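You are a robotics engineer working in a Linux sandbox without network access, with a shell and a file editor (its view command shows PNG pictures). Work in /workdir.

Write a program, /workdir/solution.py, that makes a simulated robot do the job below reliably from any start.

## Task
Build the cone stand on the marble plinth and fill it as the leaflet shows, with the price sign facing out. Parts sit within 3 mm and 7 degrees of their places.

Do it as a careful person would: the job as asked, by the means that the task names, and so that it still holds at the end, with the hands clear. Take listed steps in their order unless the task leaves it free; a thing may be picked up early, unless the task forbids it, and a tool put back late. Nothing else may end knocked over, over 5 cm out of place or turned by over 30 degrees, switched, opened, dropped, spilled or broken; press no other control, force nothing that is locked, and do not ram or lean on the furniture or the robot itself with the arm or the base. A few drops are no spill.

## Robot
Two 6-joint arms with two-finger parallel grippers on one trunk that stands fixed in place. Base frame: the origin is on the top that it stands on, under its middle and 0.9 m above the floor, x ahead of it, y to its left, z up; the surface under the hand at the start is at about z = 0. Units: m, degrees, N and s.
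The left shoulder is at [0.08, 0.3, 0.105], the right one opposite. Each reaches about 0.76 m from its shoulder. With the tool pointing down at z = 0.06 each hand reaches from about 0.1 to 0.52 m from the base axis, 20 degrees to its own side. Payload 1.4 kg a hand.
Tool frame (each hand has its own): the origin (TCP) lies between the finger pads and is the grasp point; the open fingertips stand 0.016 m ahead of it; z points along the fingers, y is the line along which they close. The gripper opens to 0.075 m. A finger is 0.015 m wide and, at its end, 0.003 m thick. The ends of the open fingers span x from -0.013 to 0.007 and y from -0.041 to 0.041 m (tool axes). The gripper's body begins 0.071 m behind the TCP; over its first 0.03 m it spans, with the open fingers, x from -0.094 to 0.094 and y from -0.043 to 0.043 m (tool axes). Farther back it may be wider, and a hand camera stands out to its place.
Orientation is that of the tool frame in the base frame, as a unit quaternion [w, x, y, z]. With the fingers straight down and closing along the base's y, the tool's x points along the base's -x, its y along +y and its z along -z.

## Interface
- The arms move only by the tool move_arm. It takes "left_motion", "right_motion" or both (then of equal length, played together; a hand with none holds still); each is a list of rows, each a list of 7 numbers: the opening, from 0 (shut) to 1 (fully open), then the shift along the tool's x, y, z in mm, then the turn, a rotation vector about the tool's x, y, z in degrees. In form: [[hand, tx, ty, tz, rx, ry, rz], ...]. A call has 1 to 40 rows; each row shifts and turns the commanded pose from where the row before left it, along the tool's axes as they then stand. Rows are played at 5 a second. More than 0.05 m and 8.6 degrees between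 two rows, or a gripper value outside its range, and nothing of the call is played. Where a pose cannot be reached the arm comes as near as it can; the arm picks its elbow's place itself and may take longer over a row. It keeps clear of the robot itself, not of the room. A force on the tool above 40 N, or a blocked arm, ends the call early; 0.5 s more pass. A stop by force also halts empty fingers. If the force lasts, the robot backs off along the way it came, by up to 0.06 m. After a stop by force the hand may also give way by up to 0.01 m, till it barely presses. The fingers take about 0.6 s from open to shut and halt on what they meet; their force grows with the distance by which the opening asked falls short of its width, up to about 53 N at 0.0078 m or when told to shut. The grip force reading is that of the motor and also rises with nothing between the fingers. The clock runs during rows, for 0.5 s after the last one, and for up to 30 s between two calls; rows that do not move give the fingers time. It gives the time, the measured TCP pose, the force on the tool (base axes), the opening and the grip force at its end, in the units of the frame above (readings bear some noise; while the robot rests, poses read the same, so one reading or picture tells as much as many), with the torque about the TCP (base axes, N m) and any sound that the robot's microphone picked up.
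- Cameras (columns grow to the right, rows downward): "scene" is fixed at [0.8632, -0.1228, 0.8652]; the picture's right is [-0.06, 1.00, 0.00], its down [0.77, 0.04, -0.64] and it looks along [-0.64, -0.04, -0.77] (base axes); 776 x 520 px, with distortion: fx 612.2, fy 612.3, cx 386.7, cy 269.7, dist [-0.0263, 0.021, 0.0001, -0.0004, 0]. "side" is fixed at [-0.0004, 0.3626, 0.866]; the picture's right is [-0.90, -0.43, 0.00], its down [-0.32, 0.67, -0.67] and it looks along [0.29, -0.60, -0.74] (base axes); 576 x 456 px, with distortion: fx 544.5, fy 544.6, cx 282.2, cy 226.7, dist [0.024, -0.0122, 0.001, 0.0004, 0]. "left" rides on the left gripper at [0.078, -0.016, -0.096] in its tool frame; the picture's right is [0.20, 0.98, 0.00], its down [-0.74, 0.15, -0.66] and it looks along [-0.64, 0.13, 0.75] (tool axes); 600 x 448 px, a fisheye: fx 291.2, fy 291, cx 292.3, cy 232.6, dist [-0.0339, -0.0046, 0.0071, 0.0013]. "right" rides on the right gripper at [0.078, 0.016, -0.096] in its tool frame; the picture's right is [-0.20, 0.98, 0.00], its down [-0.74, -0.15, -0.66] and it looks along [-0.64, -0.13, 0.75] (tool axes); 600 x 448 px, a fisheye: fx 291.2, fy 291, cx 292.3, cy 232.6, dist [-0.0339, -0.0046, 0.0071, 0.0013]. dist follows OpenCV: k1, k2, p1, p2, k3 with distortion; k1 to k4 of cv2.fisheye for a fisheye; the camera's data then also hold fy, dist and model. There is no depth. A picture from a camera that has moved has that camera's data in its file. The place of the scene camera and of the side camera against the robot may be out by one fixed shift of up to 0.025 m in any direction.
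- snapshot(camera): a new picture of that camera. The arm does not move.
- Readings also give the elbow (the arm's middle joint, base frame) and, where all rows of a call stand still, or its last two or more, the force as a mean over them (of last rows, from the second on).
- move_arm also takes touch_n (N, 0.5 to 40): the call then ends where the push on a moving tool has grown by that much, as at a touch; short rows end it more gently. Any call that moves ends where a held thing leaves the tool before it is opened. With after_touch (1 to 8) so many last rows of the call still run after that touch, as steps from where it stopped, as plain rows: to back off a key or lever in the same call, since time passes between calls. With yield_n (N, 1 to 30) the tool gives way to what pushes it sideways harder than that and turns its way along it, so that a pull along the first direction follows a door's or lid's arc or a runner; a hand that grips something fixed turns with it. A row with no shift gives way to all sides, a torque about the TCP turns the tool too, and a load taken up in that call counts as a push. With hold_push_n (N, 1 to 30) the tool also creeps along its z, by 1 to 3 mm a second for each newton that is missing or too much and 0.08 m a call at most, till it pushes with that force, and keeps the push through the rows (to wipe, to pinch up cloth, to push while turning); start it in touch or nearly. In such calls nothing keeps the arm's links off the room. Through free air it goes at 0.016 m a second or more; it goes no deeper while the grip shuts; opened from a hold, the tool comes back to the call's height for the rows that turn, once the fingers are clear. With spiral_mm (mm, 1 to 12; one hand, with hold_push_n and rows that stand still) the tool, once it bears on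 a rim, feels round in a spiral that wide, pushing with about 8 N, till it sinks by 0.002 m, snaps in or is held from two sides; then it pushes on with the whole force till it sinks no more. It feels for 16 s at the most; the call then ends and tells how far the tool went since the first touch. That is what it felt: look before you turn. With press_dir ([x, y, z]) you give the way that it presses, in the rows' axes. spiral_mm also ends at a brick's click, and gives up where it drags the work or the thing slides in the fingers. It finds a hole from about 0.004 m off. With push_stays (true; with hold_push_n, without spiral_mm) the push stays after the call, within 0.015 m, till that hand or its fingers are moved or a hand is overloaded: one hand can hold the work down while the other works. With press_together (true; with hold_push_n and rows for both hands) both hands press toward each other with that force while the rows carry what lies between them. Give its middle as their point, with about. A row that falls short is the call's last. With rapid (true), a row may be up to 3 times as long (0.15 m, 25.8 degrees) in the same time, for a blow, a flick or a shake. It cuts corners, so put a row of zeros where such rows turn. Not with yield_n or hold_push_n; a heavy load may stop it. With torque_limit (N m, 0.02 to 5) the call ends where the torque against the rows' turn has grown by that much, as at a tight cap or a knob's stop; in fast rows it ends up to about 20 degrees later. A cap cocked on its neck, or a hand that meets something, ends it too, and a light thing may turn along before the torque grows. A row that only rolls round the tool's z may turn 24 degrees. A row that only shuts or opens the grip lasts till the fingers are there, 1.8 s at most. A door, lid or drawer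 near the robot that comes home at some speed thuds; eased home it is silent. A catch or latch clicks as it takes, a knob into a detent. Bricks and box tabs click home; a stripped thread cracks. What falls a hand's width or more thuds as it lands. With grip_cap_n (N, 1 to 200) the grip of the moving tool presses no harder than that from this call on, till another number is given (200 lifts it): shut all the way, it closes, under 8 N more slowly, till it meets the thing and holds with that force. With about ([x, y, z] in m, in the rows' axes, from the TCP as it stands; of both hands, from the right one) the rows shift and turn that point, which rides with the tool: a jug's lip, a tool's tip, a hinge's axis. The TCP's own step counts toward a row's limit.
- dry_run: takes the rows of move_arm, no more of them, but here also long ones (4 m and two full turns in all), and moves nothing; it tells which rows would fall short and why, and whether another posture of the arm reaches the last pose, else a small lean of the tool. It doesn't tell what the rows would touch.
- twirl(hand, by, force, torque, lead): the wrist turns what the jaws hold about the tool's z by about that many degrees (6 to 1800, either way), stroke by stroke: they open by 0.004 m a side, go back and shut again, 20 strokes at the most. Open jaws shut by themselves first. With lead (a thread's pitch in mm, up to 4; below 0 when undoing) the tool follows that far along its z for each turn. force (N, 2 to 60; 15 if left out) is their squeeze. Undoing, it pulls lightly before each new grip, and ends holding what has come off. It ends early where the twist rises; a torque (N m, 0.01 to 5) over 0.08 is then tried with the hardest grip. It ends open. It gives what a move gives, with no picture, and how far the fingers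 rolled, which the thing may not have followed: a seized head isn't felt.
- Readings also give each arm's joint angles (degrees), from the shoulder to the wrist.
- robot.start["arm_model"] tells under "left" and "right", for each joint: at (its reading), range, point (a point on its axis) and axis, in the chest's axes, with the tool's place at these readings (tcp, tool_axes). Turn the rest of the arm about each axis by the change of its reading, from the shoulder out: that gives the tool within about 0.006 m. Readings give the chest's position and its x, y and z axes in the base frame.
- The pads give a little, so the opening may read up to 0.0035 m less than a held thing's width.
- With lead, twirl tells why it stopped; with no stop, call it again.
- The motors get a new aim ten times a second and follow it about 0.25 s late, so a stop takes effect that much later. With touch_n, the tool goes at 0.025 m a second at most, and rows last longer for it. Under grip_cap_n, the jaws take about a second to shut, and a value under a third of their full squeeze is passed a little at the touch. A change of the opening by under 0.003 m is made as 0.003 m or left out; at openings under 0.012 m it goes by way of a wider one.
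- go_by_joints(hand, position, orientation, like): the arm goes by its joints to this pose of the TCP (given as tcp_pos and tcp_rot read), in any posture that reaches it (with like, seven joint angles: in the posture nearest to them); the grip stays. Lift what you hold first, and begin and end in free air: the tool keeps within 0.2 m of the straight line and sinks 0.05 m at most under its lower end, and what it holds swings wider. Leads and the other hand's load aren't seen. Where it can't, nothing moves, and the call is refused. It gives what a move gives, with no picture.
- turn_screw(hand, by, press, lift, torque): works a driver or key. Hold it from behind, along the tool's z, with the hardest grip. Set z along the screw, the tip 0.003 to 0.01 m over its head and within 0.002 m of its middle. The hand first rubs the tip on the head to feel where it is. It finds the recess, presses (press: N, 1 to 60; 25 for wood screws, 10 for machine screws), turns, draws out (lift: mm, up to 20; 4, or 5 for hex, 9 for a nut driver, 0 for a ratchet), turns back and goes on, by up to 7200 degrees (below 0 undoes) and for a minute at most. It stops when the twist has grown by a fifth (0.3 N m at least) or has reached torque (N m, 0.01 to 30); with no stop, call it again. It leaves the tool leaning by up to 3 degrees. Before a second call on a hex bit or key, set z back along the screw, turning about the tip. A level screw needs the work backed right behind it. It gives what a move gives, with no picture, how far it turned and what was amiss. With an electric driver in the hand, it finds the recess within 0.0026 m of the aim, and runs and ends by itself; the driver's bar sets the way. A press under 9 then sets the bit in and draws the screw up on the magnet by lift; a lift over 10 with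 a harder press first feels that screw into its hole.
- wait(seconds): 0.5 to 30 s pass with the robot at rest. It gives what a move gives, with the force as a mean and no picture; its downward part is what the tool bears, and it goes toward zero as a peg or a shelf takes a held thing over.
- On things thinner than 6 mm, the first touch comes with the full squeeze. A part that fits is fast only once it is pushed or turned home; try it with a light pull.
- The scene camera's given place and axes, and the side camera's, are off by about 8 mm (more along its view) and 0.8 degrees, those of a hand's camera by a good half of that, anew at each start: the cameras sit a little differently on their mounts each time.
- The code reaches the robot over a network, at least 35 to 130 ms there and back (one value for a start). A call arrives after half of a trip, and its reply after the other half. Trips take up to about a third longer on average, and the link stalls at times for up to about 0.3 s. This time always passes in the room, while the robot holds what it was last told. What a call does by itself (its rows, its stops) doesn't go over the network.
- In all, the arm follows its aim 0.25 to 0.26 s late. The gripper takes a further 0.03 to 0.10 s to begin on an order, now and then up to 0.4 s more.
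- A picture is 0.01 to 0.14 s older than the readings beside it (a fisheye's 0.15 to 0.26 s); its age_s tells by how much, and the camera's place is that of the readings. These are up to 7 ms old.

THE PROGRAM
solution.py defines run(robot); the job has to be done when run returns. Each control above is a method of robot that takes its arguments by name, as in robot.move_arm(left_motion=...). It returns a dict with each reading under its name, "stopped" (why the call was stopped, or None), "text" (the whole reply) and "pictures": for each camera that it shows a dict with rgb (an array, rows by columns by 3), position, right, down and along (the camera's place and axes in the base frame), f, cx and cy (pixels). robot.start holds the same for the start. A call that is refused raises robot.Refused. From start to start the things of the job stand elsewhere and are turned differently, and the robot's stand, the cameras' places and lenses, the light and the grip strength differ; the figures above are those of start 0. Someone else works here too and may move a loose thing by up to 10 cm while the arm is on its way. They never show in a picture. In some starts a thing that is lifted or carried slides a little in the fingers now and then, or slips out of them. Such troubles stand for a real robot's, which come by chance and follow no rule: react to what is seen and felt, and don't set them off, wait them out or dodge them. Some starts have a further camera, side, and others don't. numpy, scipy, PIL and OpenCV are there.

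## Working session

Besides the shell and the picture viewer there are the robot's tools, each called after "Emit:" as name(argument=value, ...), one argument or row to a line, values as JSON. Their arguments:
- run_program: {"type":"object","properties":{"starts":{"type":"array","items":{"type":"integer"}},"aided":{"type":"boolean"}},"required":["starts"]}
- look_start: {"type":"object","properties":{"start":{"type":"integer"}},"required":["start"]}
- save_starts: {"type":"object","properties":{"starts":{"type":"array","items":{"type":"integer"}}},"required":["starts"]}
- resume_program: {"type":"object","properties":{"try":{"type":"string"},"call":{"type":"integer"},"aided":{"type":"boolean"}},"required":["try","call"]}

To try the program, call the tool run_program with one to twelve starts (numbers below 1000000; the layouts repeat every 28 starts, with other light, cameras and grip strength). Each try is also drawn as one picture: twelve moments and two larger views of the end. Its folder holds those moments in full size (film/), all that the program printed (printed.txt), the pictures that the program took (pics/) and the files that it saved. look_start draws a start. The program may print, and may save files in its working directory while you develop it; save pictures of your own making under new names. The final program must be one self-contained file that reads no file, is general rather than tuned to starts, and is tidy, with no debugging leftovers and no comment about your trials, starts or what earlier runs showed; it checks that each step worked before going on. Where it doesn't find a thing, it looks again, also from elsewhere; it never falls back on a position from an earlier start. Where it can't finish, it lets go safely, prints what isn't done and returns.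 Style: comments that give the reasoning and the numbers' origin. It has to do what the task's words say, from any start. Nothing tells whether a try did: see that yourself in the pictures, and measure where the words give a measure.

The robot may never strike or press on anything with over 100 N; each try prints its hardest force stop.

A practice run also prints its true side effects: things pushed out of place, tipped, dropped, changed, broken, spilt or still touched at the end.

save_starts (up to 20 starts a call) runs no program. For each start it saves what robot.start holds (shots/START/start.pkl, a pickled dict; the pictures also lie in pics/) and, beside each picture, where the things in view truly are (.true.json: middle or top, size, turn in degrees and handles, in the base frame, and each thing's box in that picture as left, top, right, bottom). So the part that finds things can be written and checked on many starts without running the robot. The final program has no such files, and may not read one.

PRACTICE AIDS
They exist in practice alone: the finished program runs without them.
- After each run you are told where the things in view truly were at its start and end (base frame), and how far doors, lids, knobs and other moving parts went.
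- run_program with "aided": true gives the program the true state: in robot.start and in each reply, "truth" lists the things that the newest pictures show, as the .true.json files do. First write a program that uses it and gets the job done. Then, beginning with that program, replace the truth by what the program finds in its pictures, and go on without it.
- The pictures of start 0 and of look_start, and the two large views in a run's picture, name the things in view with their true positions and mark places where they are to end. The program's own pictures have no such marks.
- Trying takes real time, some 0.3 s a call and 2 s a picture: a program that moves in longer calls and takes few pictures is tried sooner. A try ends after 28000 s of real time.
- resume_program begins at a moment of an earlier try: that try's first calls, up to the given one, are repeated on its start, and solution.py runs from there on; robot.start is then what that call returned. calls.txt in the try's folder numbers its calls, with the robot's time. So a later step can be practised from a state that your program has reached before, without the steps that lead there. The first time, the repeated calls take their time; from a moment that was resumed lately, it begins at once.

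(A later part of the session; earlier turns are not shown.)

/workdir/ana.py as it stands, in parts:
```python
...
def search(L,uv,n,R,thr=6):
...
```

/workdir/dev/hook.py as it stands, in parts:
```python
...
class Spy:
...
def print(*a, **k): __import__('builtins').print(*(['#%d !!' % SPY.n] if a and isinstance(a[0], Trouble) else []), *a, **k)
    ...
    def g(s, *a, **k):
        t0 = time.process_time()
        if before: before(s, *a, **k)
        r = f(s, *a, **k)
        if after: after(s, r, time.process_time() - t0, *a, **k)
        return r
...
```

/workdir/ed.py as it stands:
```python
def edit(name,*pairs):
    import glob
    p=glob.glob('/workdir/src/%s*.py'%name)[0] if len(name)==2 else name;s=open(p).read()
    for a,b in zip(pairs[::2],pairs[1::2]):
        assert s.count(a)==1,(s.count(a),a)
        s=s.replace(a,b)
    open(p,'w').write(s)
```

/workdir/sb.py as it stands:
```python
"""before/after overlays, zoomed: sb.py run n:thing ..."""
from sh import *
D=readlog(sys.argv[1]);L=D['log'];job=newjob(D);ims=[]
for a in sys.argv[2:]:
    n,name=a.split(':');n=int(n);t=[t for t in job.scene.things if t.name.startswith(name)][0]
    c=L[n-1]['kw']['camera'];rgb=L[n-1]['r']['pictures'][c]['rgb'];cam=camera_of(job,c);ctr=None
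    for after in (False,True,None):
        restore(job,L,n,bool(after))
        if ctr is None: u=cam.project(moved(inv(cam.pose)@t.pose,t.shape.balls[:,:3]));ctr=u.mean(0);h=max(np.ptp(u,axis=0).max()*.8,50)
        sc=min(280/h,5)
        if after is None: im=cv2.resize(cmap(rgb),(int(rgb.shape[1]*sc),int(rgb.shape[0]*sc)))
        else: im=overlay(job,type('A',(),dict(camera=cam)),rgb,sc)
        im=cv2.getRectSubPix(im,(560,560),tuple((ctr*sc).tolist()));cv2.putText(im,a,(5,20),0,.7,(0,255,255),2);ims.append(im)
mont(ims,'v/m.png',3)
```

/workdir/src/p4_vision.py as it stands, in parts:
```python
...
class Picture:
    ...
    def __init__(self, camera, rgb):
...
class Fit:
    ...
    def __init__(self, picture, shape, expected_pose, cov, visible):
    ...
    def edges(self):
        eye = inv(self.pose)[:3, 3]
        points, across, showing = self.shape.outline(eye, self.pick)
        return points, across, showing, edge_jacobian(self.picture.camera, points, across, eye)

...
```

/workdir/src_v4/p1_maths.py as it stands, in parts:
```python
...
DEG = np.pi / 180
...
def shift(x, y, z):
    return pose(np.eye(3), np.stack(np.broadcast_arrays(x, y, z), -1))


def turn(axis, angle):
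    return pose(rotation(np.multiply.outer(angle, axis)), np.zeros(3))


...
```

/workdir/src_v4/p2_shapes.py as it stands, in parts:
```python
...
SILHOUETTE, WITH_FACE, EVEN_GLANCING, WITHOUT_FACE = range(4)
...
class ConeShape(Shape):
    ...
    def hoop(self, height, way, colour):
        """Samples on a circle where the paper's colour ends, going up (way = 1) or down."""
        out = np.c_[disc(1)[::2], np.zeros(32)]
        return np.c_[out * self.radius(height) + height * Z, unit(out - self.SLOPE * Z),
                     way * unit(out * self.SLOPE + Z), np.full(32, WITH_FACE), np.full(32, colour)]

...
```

```bash
cd /workdir && for r in runs/011_* runs/012_*; do echo == $r; python - "$r" <<'E'
import sys,re
cur=None;out=[]
for l in open(sys.argv[1]+'/printed.txt'):
    if ' PICK ' in l: g=re.search(r'grasp (\[.*?\]) y (\[.*?\]).*w (\S+) tool z (\[.*?\])',l)
    if ' PLACE ' in l:
        cur=None
        if 'cone' not in l and 'goal' in l: cur=[l.split('PLACE')[1].split('goal')[0].strip(),'w',g.group(3),g.group(4)];out.append(cur)
    m=re.search(r'^(#\d+).* at \[(.*?)\]',l)
    if cur and m and 'look' in l:
        v=[float(x) for x in m.group(2).split()]
        if v[2]<(19 if 'shelf' in cur[0] else 14.5): cur.append('%s(%.1f %.1f %.1f)'%(m.group(1),*v[:3]))
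for o in out: print('  ',*o)
E
done
```

```text
== runs/011_start114
   first upright w 6.0 [-0.  0. -1.] #104(-0.8 0.5 -1.5)
   second upright w 28.0 [-0.1 -0.9 -0.5] #146(1.0 4.7 11.5) #176(0.1 1.6 -0.1) #177(0.0 1.0 -0.0)
   shelf w 57.0 [ 0.3 -0.  -1. ] #225(0.3 -0.2 -0.1)
   price sign w 57.0 [-0.  -0.7 -0.7] #391(-0.0 -1.7 -1.1) #392(-0.0 -1.7 -1.1)
== runs/011_start116
   first upright w 6.0 [ 0.3  0.  -1. ] #89(0.1 -0.0 -0.1)
   second upright w 6.0 [ 0.3  0.  -1. ] #121(0.6 0.3 -0.2)
   shelf w 57.0 [ 0. -0. -1.] #162(1.0 -0.8 0.3)
   price sign w 5.0 [ 0.  -0.5 -0.9] #488(-0.2 1.2 10.4) #498(-14.4 8.0 0.2) #499(-14.4 8.0 0.2)
== runs/011_start120
   first upright w 6.0 [ 0.3 -0.  -1. ] #77(-0.1 -0.1 -0.3)
   second upright w 28.0 [-0.  -0.9 -0.5] #123(0.4 1.0 -0.3)
   shelf w 57.0 [ 0.3 -0.  -1. ] #154(-0.0 -0.4 0.4)
== runs/011_start125
   first upright w 6.0 [ 0. -0. -1.] #84(0.9 0.0 -1.8)
   second upright w 6.0 [ 0.3 -0.  -1. ] #115(0.1 0.1 0.1)
   shelf w 57.0 [ 0. -0. -1.] #148(-1.2 -0.2 -0.0)
   price sign w 6.0 [ 0.  -0.5 -0.9] #344(0.3 -0.1 11.4) #358(0.2 -0.4 4.5) #359(0.3 -0.4 4.7)
== runs/011_start130
   second upright w 6.0 [ 0. -0. -1.] #98(-0.3 -0.0 -0.6)
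   first upright w 55.0 [ 0.  -0.3 -1. ] #130(-0.3 0.8 -0.4)
   shelf w 57.0 [ 0.3  0.  -1. ] #168(0.5 -0.1 0.1)
   price sign w 57.0 [ 0.  -0.3 -1. ]
   price sign w 57.0 [ 0.  -0.3 -1. ]
   price sign w 5.0 [ 0.1 -0.5 -0.9] #434(-0.3 -0.3 12.6) #449(-2.6 0.1 13.2) #450(0.8 -0.4 10.8) #476(-0.5 3.9 8.5) #477(4.3 2.5 4.8)
== runs/011_start139
   second upright w 6.0 [ 0.3 -0.  -1. ] #79(-0.3 -0.2 0.9)
   first upright w 55.0 [ 0.  -0.3 -1. ] #109(0.1 0.8 -0.7)
   shelf w 57.0 [ 0.3 -0.  -1. ] #145(0.2 0.5 0.2)
   price sign w 57.0 [ 0. -0. -1.] #325(1.2 1.4 14.0) #326(1.3 1.7 13.5) #337(0.5 -0.8 0.1) #338(0.5 -1.0 -0.5)
== runs/012_start198
   first upright w 6.0 [ 0.  0. -1.] #101(-0.3 -0.2 -1.9)
   second upright w 28.0 [-0.  -0.9 -0.5] #141(0.3 1.7 -0.4)
   shelf w 57.0 [ 0.3 -0.  -1. ] #181(0.4 0.6 0.3)
   price sign w 57.0 [-0.  -0.7 -0.7] #343(-0.4 0.8 10.6) #357(-0.3 1.0 -0.2) #358(-0.3 0.5 0.0)
== runs/012_start200
   second upright w 6.0 [ 0.3  0.  -1. ] #93(0.8 0.0 -1.3)
   first upright w 6.0 [ 0.7  0.1 -0.7] #130(-0.0 0.2 1.0)
   shelf w 57.0 [ 0.3  0.  -1. ] #170(-0.5 0.5 0.1)
   price sign w 6.0 [ 0.1 -0.5 -0.9] #439(1.8 -0.2 13.8) #448(-0.3 -1.7 10.9) #449(-0.4 -1.7 10.6) #463(-0.2 1.5 11.8) #464(-0.3 1.5 11.6) #476(0.6 1.4 11.8) #477(0.2 1.4 12.1) #491(-0.8 1.5 12.5) #492(-1.1 1.5 12.4) #509(-3.0 1.9 12.8) #510(-3.3 1.8 12.8)
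   price sign w 6.0 [ 0.1 -0.5 -0.9]
   price sign w 6.0 [ 0.5  0.2 -0.9] #580(-0.1 -0.3 2.7) #581(-0.0 -0.3 2.5)
== runs/012_start204
   first upright w 6.0 [ 0.3 -0.  -1. ] #80(-0.3 0.3 -0.3)
   second upright w 28.0 [-0.  -0.9 -0.5] #118(-0.3 1.2 -0.2)
   shelf w 57.0 [ 0.3 -0.  -1. ] #161(0.1 -0.7 0.1)
   price sign w 5.0 [ 0.  -0.5 -0.9] #360(0.0 -0.3 7.7) #361(0.0 -0.3 7.8)
== runs/012_start209
== runs/012_start214
   second upright w 6.0 [ 0. -0. -1.] #98(0.9 1.7 12.6) #112(0.4 -0.3 -0.0) #113(0.4 -0.3 -0.1)
   first upright w 6.0 [ 0.3  0.  -1. ] #148(-0.2 0.0 -0.7)
   shelf w 57.0 [ 0.3  0.  -1. ] #182(-0.3 -0.6 -0.0)
   price sign w 57.0 [ 0.3  0.  -1. ] #454(-0.0 -0.6 11.5) #470(-0.0 -1.4 10.0) #497(-4.8 1.2 12.6) #498(-4.7 1.2 12.7) #517(1.1 -0.4 12.5) #518(1.1 -0.4 12.5) #530(-2.4 -1.8 -0.8) #531(-2.4 -1.8 -0.8)
== runs/012_start217
   second upright w 6.0 [ 0.5 -0.  -0.9] #100(-0.3 -0.1 -0.1) #101(-0.3 -0.1 -0.1)
   first upright w 28.0 [ 0.  -0.5 -0.9] #181(-0.9 3.6 9.8) #195(-0.8 6.3 4.5) #196(-0.7 5.5 6.1) #218(-0.5 1.2 -0.1) #219(-0.6 1.2 -0.2)
   shelf w 57.0 [ 0.3 -0.  -1. ] #269(-0.6 -0.4 0.3)
   price sign w 5.0 [-0.   0.5 -0.9] #426(-1.9 0.7 12.8) #441(0.3 0.0 5.6) #442(0.3 0.0 5.5)
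```

```bash
cd /workdir && export OMP_NUM_THREADS=1 OPENBLAS_NUM_THREADS=1 && grep -A22 "PLACE price sign goal" runs/012_start198/printed.txt | cut -c1-200; grep -A22 "PLACE price sign goal" runs/012_start217/printed.txt | cut -c1-200;  python sb.py 012_start198 340:price 343:price 358:price
```

```text
#326 1047s PLACE price sign goal [262.6  67.2  34.5] release 0
#330 1071s look l pl+91/96(0) prsi+98/107(4) | slid [-0.5  0.3 -0.4  0.2  1.9 -0.5] sd [0.3 0.7 0.3 0.9 0.3 0.8] at [ 2.3 -0.7 27.7  1.3  0.3 -0.1]
#332 1072s look l pl+100/104(0) prsi+96/106(1) | slid [-0.6  0.3 -0.4  0.2  2.2 -0.6] sd [0.3 0.6 0.2 0.7 0.2 0.7] at [-0.6  1.2 30.2  1.2 -0.1 -0.2]
#338 1079s look l pl+84/96(1) prsi+96/106(0) | slid [-0.7  0.3 -0.3  0.1  2.2 -0.6] sd [0.2 0.5 0.2 0.6 0.2 0.6] at [-0.3 -0.8 16.  -0.2 -0.3  0.3]
#340 1081s look l pl+87/95(1) prsi+93/106(0) | slid [-0.7  0.3 -0.2  0.1  2.3 -0.7] sd [0.2 0.5 0.2 0.6 0.2 0.5] at [-0.6 -0.1 17.3  0.2  0.1  0. ]
#343 1085s look l pl+73/81(0) prsi+84/97(0) | slid [-0.6  0.4 -0.3  0.1  1.7 -0.8] sd [0.3 0.7 0.3 1.2 0.2 0.5] at [-0.4  0.8 10.6  0.8  0.   0.5]
#344 1088s WATCH
#347 1101s look r pl+81/92(0) prsi+22/32(2) | slid [-0.7  0.4 -0.2  0.   1.6 -0.8] sd [0.4 1.1 0.4 1.2 0.3 0.6] at [-0.3  1.2 26.8  0.6 -0.1  0.3]
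#349 1102s look l pl+89/97(0) prsi+93/106(1) | slid [-0.8  0.4 -0.2  0.   2.4 -0.8] sd [0.2 0.5 0.2 0.8 0.2 0.5] at [ 0.1  0.4 29.4  1.  -0.1 -0. ]
#350 1102s look r pl+81/93(0) prsi+22/26(2) | slid [-0.8  0.4  0.   0.   2.4 -0.8] sd [0.2 0.5 0.2 0.8 0.2 0.5] at [ 0.1  0.2 29.5  1.  -0.1 -0.1]
#353 1106s look l pl+85/96(1) prsi+90/106(1) | slid [-0.9  0.4  0.1 -0.   2.3 -0.8] sd [0.2 0.5 0.2 0.7 0.2 0.5] at [ 0.4 -0.4 16.8 -0.  -0.  -0. ]
#354 1106s look r pl+79/92(1) prsi+30/30(1) | slid [-0.9  0.3  0.2 -0.   2.3 -0.8] sd [0.2 0.5 0.2 0.7 0.2 0.4] at [ 0.3 -0.5 16.9 -0.  -0.  -0.1]
#357 1110s look l pl+48/54(0) prsi+85/89(1) | slid [-0.8  0.4 -0.2 -0.1  1.7 -0.9] sd [0.3 0.7 0.3 1.4 0.2 0.5] at [-0.3  1.  -0.2 -0.5  0.   0.1]
#358 1110s look r pl+76/86(0) prsi+24/30(2) | slid [-0.9  0.3  0.2 -0.1  1.4 -0.9] sd [0.2 0.6 0.2 1.4 0.2 0.5] at [-0.3  0.5  0.  -0.8  0.   0. ]
#363 1128s look l pl+79/86(1) prsi+86/105(0)
#365 1133s look l pl+46/49(0) prsi+114/123(2)
#365 1133s sits price sign True [-0.3 -0.6 -0.2 -1.5 -0.3 -1.5]
#365 1133s REVIEW
#367 1142s look l pl+99/105(1)
#369 1150s look l pl+79/85(2)
#372 1162s look l pl+70/85(2)
The stand is built and filled.
right [3.96, 4.26, -0.78, -0.02, -0.61, -0.22] [-0.15, 0.04, 0.7, 3.42, -1.83, -0.22] [0.0, 0.05, -0.02, 0.41, 0.56, 0.0] [0.0, -0.0, -0.0, -0.0, -0.0, 0.0] [1.98, 0.94, 8.85, 0.1, 0.1, 0.09]
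#407 1145s PLACE price sign goal [249.9 176.4  34.4] release 7
#410 1161s look r pl+53/57(4) prsi+69/81(2) | slid [ 0.6 -0.2  0.5 -0.   0.7  0.4] sd [0.9 0.3 0.9 0.4 1.2 0.3] at [-1.8 -5.6 30.2 -0.1  0.9  0.9]
#410 1161s WATCH
#412 1162s look r pl+54/59(2) prsi+72/83(0) | slid [ 0.6 -0.3  0.7 -0.   0.8  0.5] sd [0.8 0.3 0.7 0.3 0.8 0.3] at [ 1.   0.3 29.7 -0.1  0.1  0.2]
#416 1166s look r pl+48/52(2) prsi+67/85(1) | slid [ 0.6 -0.2  0.5  0.   0.6  0.4] sd [0.7 0.2 0.7 0.3 0.7 0.2] at [-0.1  1.1 16.  -0.  -0.1 -0.2]
#418 1168s look r pl+49/51(5) prsi+65/83(1) yeco?24/41(0)>25/42(3) | slid [ 0.6 -0.2  0.5  0.1  0.5  0.4] sd [0.7 0.2 0.6 0.2 0.6 0.2] at [-0.   0.9 16.  -0.1 -0.3 -0.2]
#423 1173s look r pl+49/51(1) prsi+66/84(1) | slid [ 0.5 -0.2  0.5  0.1  0.5  0.4] sd [0.6 0.2 0.6 0.2 0.6 0.2] at [ 0.2  0.8 17.7  0.2  0.2  0. ]
#426 1176s look r pl+49/52(0) prsi+63/84(1) | slid [ 0.6 -0.2  0.4  0.2  0.2  0.4] sd [0.8 0.2 0.7 0.3 1.  0.3] at [-1.9  0.7 12.8  0.1  0.4  0. ]
#427 1178s WATCH
#431 1199s look l pl+98/102(4) prsi+103/111(2) | slid [ 0.4 -0.2  0.5  0.2  0.6  0.4] sd [0.3 1.3 0.7 0.3 0.4 0.4] at [-1.1  1.3 26.5  0.1  0.6 -0.2]
#433 1201s look r pl+54/57(0) prsi+67/85(0) | slid [ 0.5 -0.2  0.6  0.1  0.7  0.4] sd [0.5 0.2 0.5 0.2 0.4 0.2] at [-0.3  0.  31.9  0.1  0.2  0.2]
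#434 1201s look l pl+99/101(2) prsi+99/110(0) | slid [ 0.4 -0.3  0.7  0.1  0.7  0.4] sd [0.3 0.2 0.3 0.2 0.3 0.2] at [-0.3  0.  31.9  0.1  0.2  0.2]
#437 1204s look r pl+50/52(1) prsi+72/85(0) | slid [ 0.4 -0.3  0.7  0.1  0.7  0.4] sd [0.4 0.2 0.3 0.2 0.4 0.2] at [-0.2  0.1 17.9  0.   0.1 -0.2]
#438 1204s look l pl+90/101(1) prsi+105/110(1) | slid [ 0.3 -0.3  0.7  0.1  0.8  0.4] sd [0.3 0.2 0.3 0.2 0.3 0.2] at [-0.   0.1 17.9  0.1  0.1 -0.2]
#441 1208s look r pl+45/49(0) prsi+59/74(0) | slid [ 0.2 -0.3  0.7  0.1  0.8  0.4] sd [0.7 0.2 0.6 0.3 1.  0.3] at [ 0.3  0.   5.6 -0.   0.2 -0.2]
#442 1208s look l pl+90/100(0) prsi+86/96(0) | slid [ 0.2 -0.3  0.7  0.1  0.9  0.4] sd [0.3 0.2 0.3 0.3 0.4 0.3] at [ 0.3  0.   5.5  0.   0.2 -0.2]
#448 1232s look r pl+52/54(2) prsi+106/111(0)
#455 1274s look l pl+59/68(3) prsi+112/123(4)
#455 1274s sits price sign True [-0.2 -0.1 -0.5 -0.4  0.1 -0.2]
#455 1274s REVIEW
#457 1281s look l pl+94/98(2)
#460 1292s look l pl+61/72(1)
#462 1301s look l pl+84/96(1)
```

View /workdir/v/m.png

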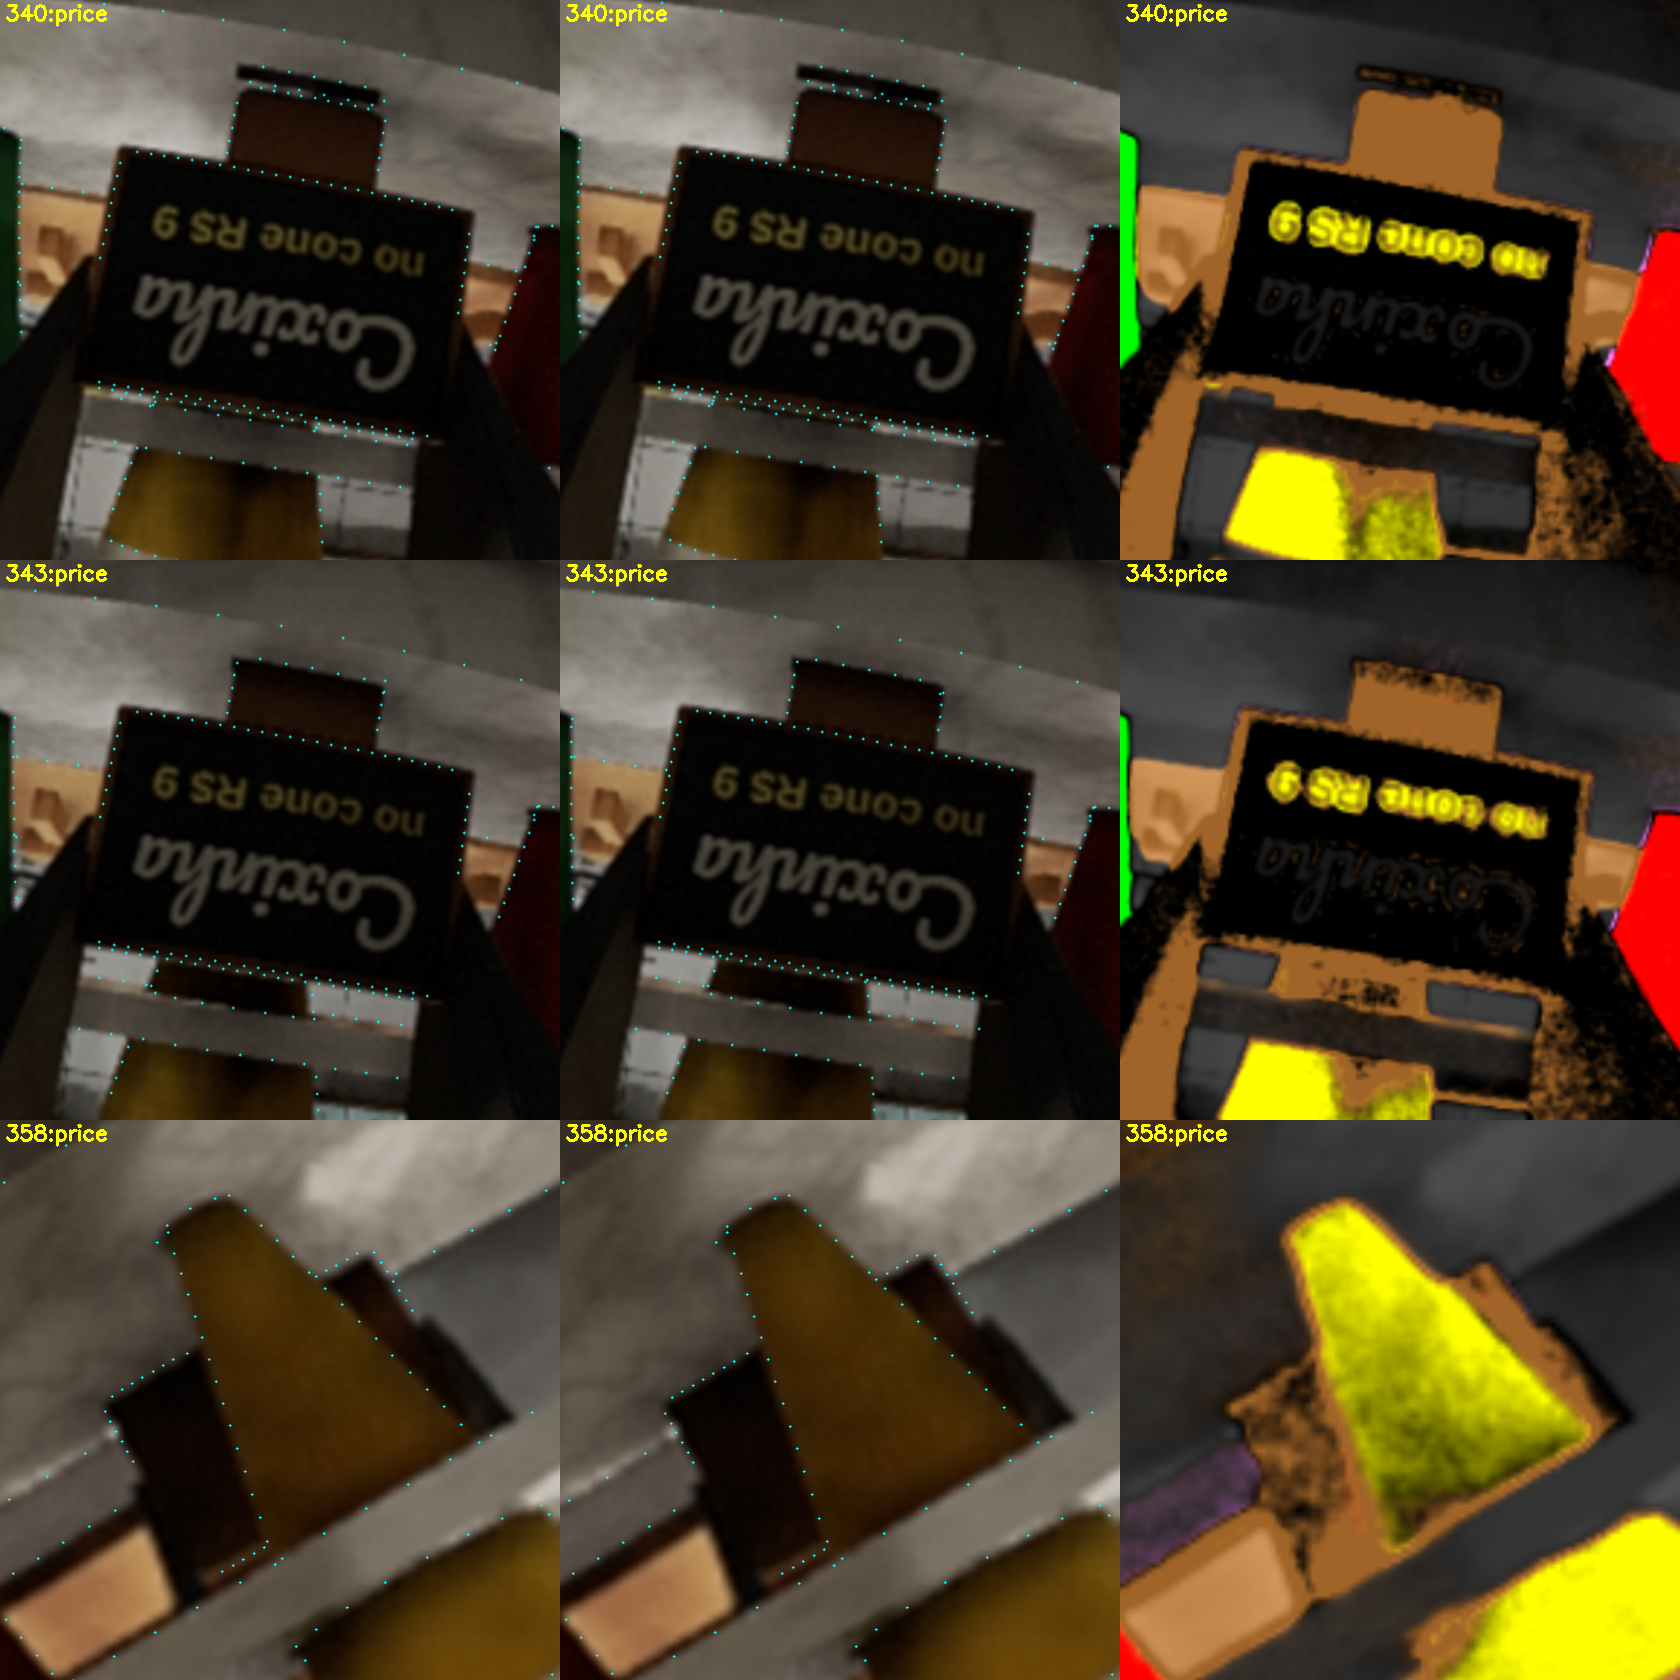

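```bash
cd /workdir && export OMP_NUM_THREADS=1 OPENBLAS_NUM_THREADS=1 && python - <<'E'
import re,glob,numpy as np
for r in sorted(glob.glob('runs/01[12]_*')):
    g=None
    for l in open(r+'/printed.txt'):
        if ' PICK ' in l:
            g=None
            if 'cone' in l:
                m=re.search(r'grasp \[(.*?)\] y \[(.*?)\] z \[(.*?)\]',l);p,y,z=(np.array(x.split(),float) for x in m.groups())
                eye=p+78*np.cross(y,z)-96*z;g=[r[5:],l.split()[0],l.split('PICK')[1][:8],p[2],'elev %.0f'%np.degrees(np.arctan2(eye[2]+66,np.hypot(*eye[:2])))]
        if g and ' at [' in l and 'look' in l: last=l
        if g and ' sits ' in l:
            print(*g,re.findall(r'co[+?-]\S+',last)[-1:],re.search(r'sd \[.*?\]',last).group(),l.split('sits')[1].strip()[-45:]);g=None
E
sed -n '/^#28[0-9]/,/^#32[0-9]/p' runs/012_start214/printed.txt | cut -c1-200 | head -30; python sb.py 012_start214 289:red 299:red
```

```text
011_start114 #236  yellow  45.5 elev 35 ['co+81/84(0)'] sd [0.4 0.3 0.3 0.2 0.3 2.1] low cone True [ 0.5  0.9 -0.2 -0.3  0.1  0. ]
011_start114 #265  red con 46.6 elev 53 ['co+65/68(0)'] sd [0.3 0.5 0.5 0.3 0.2 2.1] red cone True [ 0.9 -0.3 -0.3 -0.6  0.  -0. ]
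011_start114 #295  green c 44.8 elev 27 ['co+70/76(0)'] sd [0.4 0.3 0.3 0.2 0.3 2.4] een cone True [-0.5 -0.1 -0.4 -0.5 -0.1 -0. ]
011_start116 #259  red con 44.8 elev 27 ['co+69/78(0)'] sd [0.4 0.3 0.3 0.2 0.3 2.1] red cone True [ 0.4 -0.4 -0.2  0.2 -0.  -0. ]
011_start116 #293  green c 52.8 elev 45 ['co+76/80(0)'] sd [0.4 0.4 0.4 0.2 0.3 2.1] een cone True [-0.5 -1.1 -0.3 -0.2 -0.1 -0. ]
011_start116 #356  yellow  46.1 elev 45 ['co+27/30(0)'] sd [0.9 1.1 1.  0.3 0.4 2.1] low cone True [ 0.5 -0.9 -0.3 -0.3 -0.4  0. ]
011_start120 #165  yellow  46.6 elev 53 ['co+72/77(0)'] sd [0.3 0.4 0.4 0.3 0.2 2.1] low cone True [ 0.3  0.5 -0.1 -0.1 -0.2  0. ]
011_start120 #196  red con 36.1 elev 86 ['co?0/0(-1)'] sd [1.5 1.1 1.5 2.1 1.9 2.1] red cone True [ 0.7  0.2 -0.4 -0.2  0.  -0. ]
011_start120 #260  green c 44.8 elev 27 ['co+74/80(0)'] sd [0.4 0.3 0.3 0.2 0.3 2.1] een cone True [-0.2  0.3 -0.4 -0.7 -0.2 -0. ]
011_start125 #157  yellow  44.0 elev 18 ['co+54/64(0)'] sd [0.5 0.4 0.4 0.2 0.4 2.1] low cone True [ 1.   0.2 -0.   0.1  0.3  0. ]
011_start125 #227  red con 45.5 elev 35 ['co+78/80(0)'] sd [0.4 0.3 0.3 0.2 0.3 2.1] red cone True [ 0.2  0.8  0.1 -0.1  0.1 -0. ]
011_start125 #291  green c 44.8 elev 27 ['co+71/77(0)'] sd [0.5 0.3 0.3 0.2 0.3 2.1] een cone True [ 0.1 -0.2 -0.1  0.  -0.1 -0. ]
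011_start130 #219  yellow  46.1 elev 45 ['co+60/64(0)'] sd [0.5 0.3 0.4 0.2 0.4 2.1] low cone True [-0.6 -0.5 -0.   0.1 -0.2 -0. ]
011_start130 #249  red con 45.5 elev 78 ['co?0/0(-1)'] sd [1.4 1.1 1.5 2.1 1.9 2.1] red cone True [ 0.2 -0.4  0.5  0.4 -0.3  0. ]
011_start130 #280  green c 46.1 elev 86 ['co?0/0(-1)'] sd [1.5 1.1 1.5 2.1 1.9 2.1] een cone True [-0.9 -0.4 -0.1 -0.6 -0.4 -0. ]
011_start139 #155  yellow  36.1 elev 86 ['co?0/0(-1)'] sd [1.5 1.1 1.5 2.1 1.9 2.1] low cone True [ 0.3  0.4 -0.1  1.6 -0.7 -0. ]
011_start139 #193  red con 36.1 elev 86 ['co?0/0(-1)'] sd [1.4 1.1 1.5 2.1 1.9 2.1] red cone True [-0.1  1.3 -0.2 -1.7 -0.2 -0. ]
011_start139 #229  green c 46.6 elev 53 ['co+67/69(0)'] sd [0.4 0.4 0.5 0.3 0.2 2.1] een cone True [ 0.5  1.2 -0.4  0.3 -0.2  0. ]
012_start198 #192  yellow  35.5 elev 32 ['co+71/79(0)'] sd [0.4 0.3 0.3 0.2 0.3 2.1] low cone True [ 1.1  0.  -0.  -0.1  0.1  0. ]
012_start198 #222  red con 36.6 elev 51 ['co+40/42(0)'] sd [0.5 0.7 0.6 0.4 0.2 2.1] red cone True [-0.3 -0.6 -0.4 -0.6 -0.1 -0. ]
012_start198 #252  green c 34.8 elev 23 ['co+68/80(0)'] sd [0.4 0.3 0.4 0.2 0.4 2.1] een cone True [-0.6  0.1 -0.5 -0.9 -0.5 -0. ]
012_start200 #215  yellow  35.5 elev 32 ['co+64/78(1)'] sd [0.4 0.3 0.3 0.2 0.3 2.1] low cone True [-1.  -0.4 -0.  -0.2  0.  -0. ]
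012_start200 #248  red con 44.0 elev 16 ['co+58/65(0)'] sd [0.5 0.4 0.4 0.2 0.4 2.1] red cone True [-0.5  1.2  0.  -1.8  0.1  0. ]
012_start200 #376  green c 44.8 elev 27 ['co+63/69(0)'] sd [0.4 0.4 0.4 0.2 0.3 2.1] een cone True [-0.7  0.7 -0.3 -0.8 -0.1 -0. ]
012_start204 #172  yellow  36.6 elev 51 ['co+61/67(0)'] sd [0.4 0.4 0.4 0.2 0.3 2.1] low cone True [-0.4 -1.2 -0.   0.1  0.   0. ]
012_start204 #202  red con 36.1 elev 86 ['co?0/0(-1)'] sd [1.5 1.1 1.5 2.1 1.9 2.1] red cone True [ 0.1 -0.3 -1.1 -0.7 -0.2  0. ]
012_start204 #261  green c 35.5 elev 32 ['co+70/79(0)'] sd [0.4 0.3 0.3 0.2 0.3 2.1] een cone True [-0.2 -0.4 -0.3 -0.5  0.1 -0. ]
012_start214 #222  yellow  36.1 elev 43 ['co+63/64(0)'] sd [0.4 0.4 0.4 0.3 0.3 2.1] low cone True [-0.1 -0.  -0.  -0.1 -0.1 -0. ]
012_start214 #252  red con 45.5 elev 78 ['co?0/0(-1)'] sd [1.4 1.1 1.5 2.1 1.9 2.1] e False [ -5.7   1.6  10.8 -10.1 -13.4   0. ]
012_start214 #282  green c 36.1 elev 86 ['co?0/0(-1)'] sd [1.5 1.1 1.5 2.1 1.9 2.1] en cone False [-4.3 -1.5 -0.2  0.4 -3.5  0. ]
012_start214 #328  red con 36.6 elev 51 ['co+67/69(0)'] sd [0.3 0.5 0.5 0.3 0.2 2.1] red cone True [ 0.3 -1.2 -0.2 -0.   0.4  0. ]
012_start217 #300  yellow  36.1 elev 86 ['co?0/0(-1)'] sd [1.5 1.1 1.5 2.1 1.9 2.1] low cone True [-0.1 -0.2  0.4 -0.1 -0.3  0. ]
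012_start217 #332  red con 45.5 elev 78 ['co?0/0(-1)'] sd [1.5 1.1 1.5 2.1 1.9 2.1] red cone True [-0.6 -1.  -0.1 -0.7  0.8 -0.1]
012_start217 #362  green c 46.1 elev 45 ['co+70/73(0)'] sd [0.5 0.3 0.4 0.2 0.3 2.1] een cone True [ 0.4  0.7 -0.  -0.2 -0.2 -0. ]
#282 885s look l grco+89/93(2)
#282 885s plan green cone 0.4 right direct 1s
#282 885s PICK green cone right at [514.4 108.7  27. ] grasp [ 2.1  0.  36.1] y [0. 1. 0.] z [-0.7  0.  -0.7] w 54.0 tool z [ 0.5  0.2 -0.8] lift 28
#289 923s look r grco?0/0(-1)
#291 925s look r grco?0/0(-1)
#296 931s look r grco?0/0(-1)
#299 936s look r grco?0/0(-1) local [-20.8  -0.   29.3] | slid [-0. -0.  0. -0.  0.  0.] sd [1.1 1.2 1.1 2.  1.5 2. ]
#299 936s   held gap 49.9 grip 9
#299 936s plan green cone 0.1 right direct 1s
#299 936s PLACE green cone goal [195.2 -91.7  73.3] release 1.5
#303 957s look r pl+38/43(1) grco?0/0(-1) | slid [-0. -0.  0. -0.  0.  0.] sd [1.5 1.1 1.5 2.1 1.9 2.1] at [ 3.6  0.3 85.8  0.4 -0.9 -0.3]
#305 959s look r pl+38/43(1) grco?0/0(-1) | slid [-0. -0.  0. -0.  0.  0.] sd [1.5 1.1 1.5 2.1 1.9 2.1] at [-0.2  1.3 90.3 -0.4  0.  -0.3]
#308 963s look r pl+42/50(1) grco?0/0(-1) | slid [-0. -0.  0. -0.  0.  0.] sd [1.5 1.1 1.5 2.1 1.9 2.1] at [-0.5  0.5 24.9  0.   0.2 -0.1]
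#312 970s look r pl+63/78(0) seup?14/33(6)>1/17(3) yeco+13/39(6)>42/50(70) grco?0/0(-1)
#315 981s look r pl+69/81(10) seup+21/46(14)>42/47(230) grco+54/69(9)
#317 987s look r pl+52/64(3) grco+49/60(0)
#321 1012s look r pl+74/81(1) grco+48/60(0)
```

View /workdir/v/m.png

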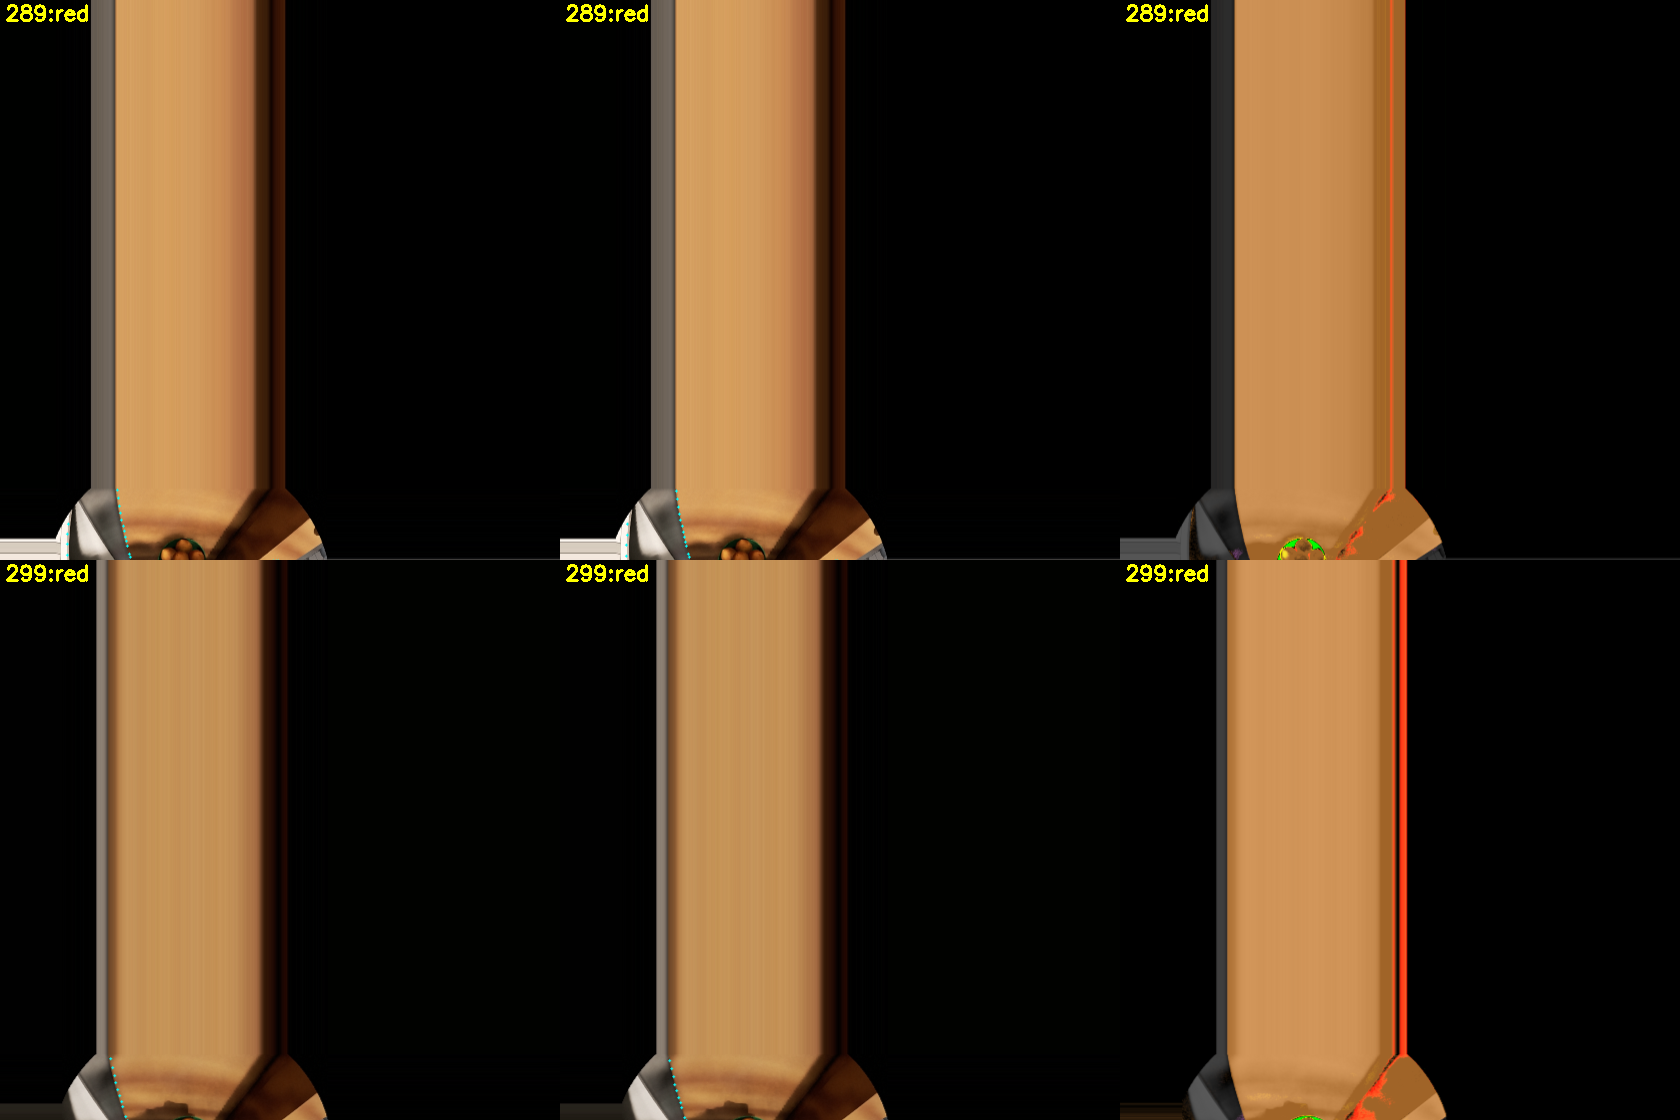

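```bash
cd /workdir && export OMP_NUM_THREADS=1 OPENBLAS_NUM_THREADS=1 && python - <<'E'
from ed import edit
edit('p2',
"""        super().__init__(colour, [body], [flanks, self.hoop(34, 1, colour), self.hoop(39, -1, colour),
                                          self.hoop(self.RIM, 1, colour)],
                         [lying, shift(0, 0, -self.TIP)], turn(Z, np.arange(0, 360, 15) * DEG), 0.5)
""","""        hoops = [self.hoop(34, 1, colour), self.hoop(39, -1, colour), self.hoop(self.RIM, 1, colour),
                 self.hoop(self.RIM, 1, colour, WITHOUT_FACE)]
        super().__init__(colour, [body], [flanks, *hoops], [lying, shift(0, 0, -self.TIP)],
                         turn(Z, np.arange(0, 360, 15) * DEG), 0.5)
        self.telling[:self.flank_count] = False  # its flanks would fit a cone of any size
""",
"""    def hoop(self, height, way, colour):""","""    def hoop(self, height, way, colour, when=WITH_FACE):""",
"""np.full(32, WITH_FACE), np.full(32, colour)]""","""np.full(32, when), np.full(32, colour)]""",
"""        self.when, self.colours = self.edges[:, 9:].T.astype(int)
""","""        self.when, self.colours = self.edges[:, 9:].T.astype(int)
        self.telling = np.ones(len(self.edges), bool)
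""")
E
python sb.py 012_start214 289:green 296:green 303:green
```

```text
(no output)
```

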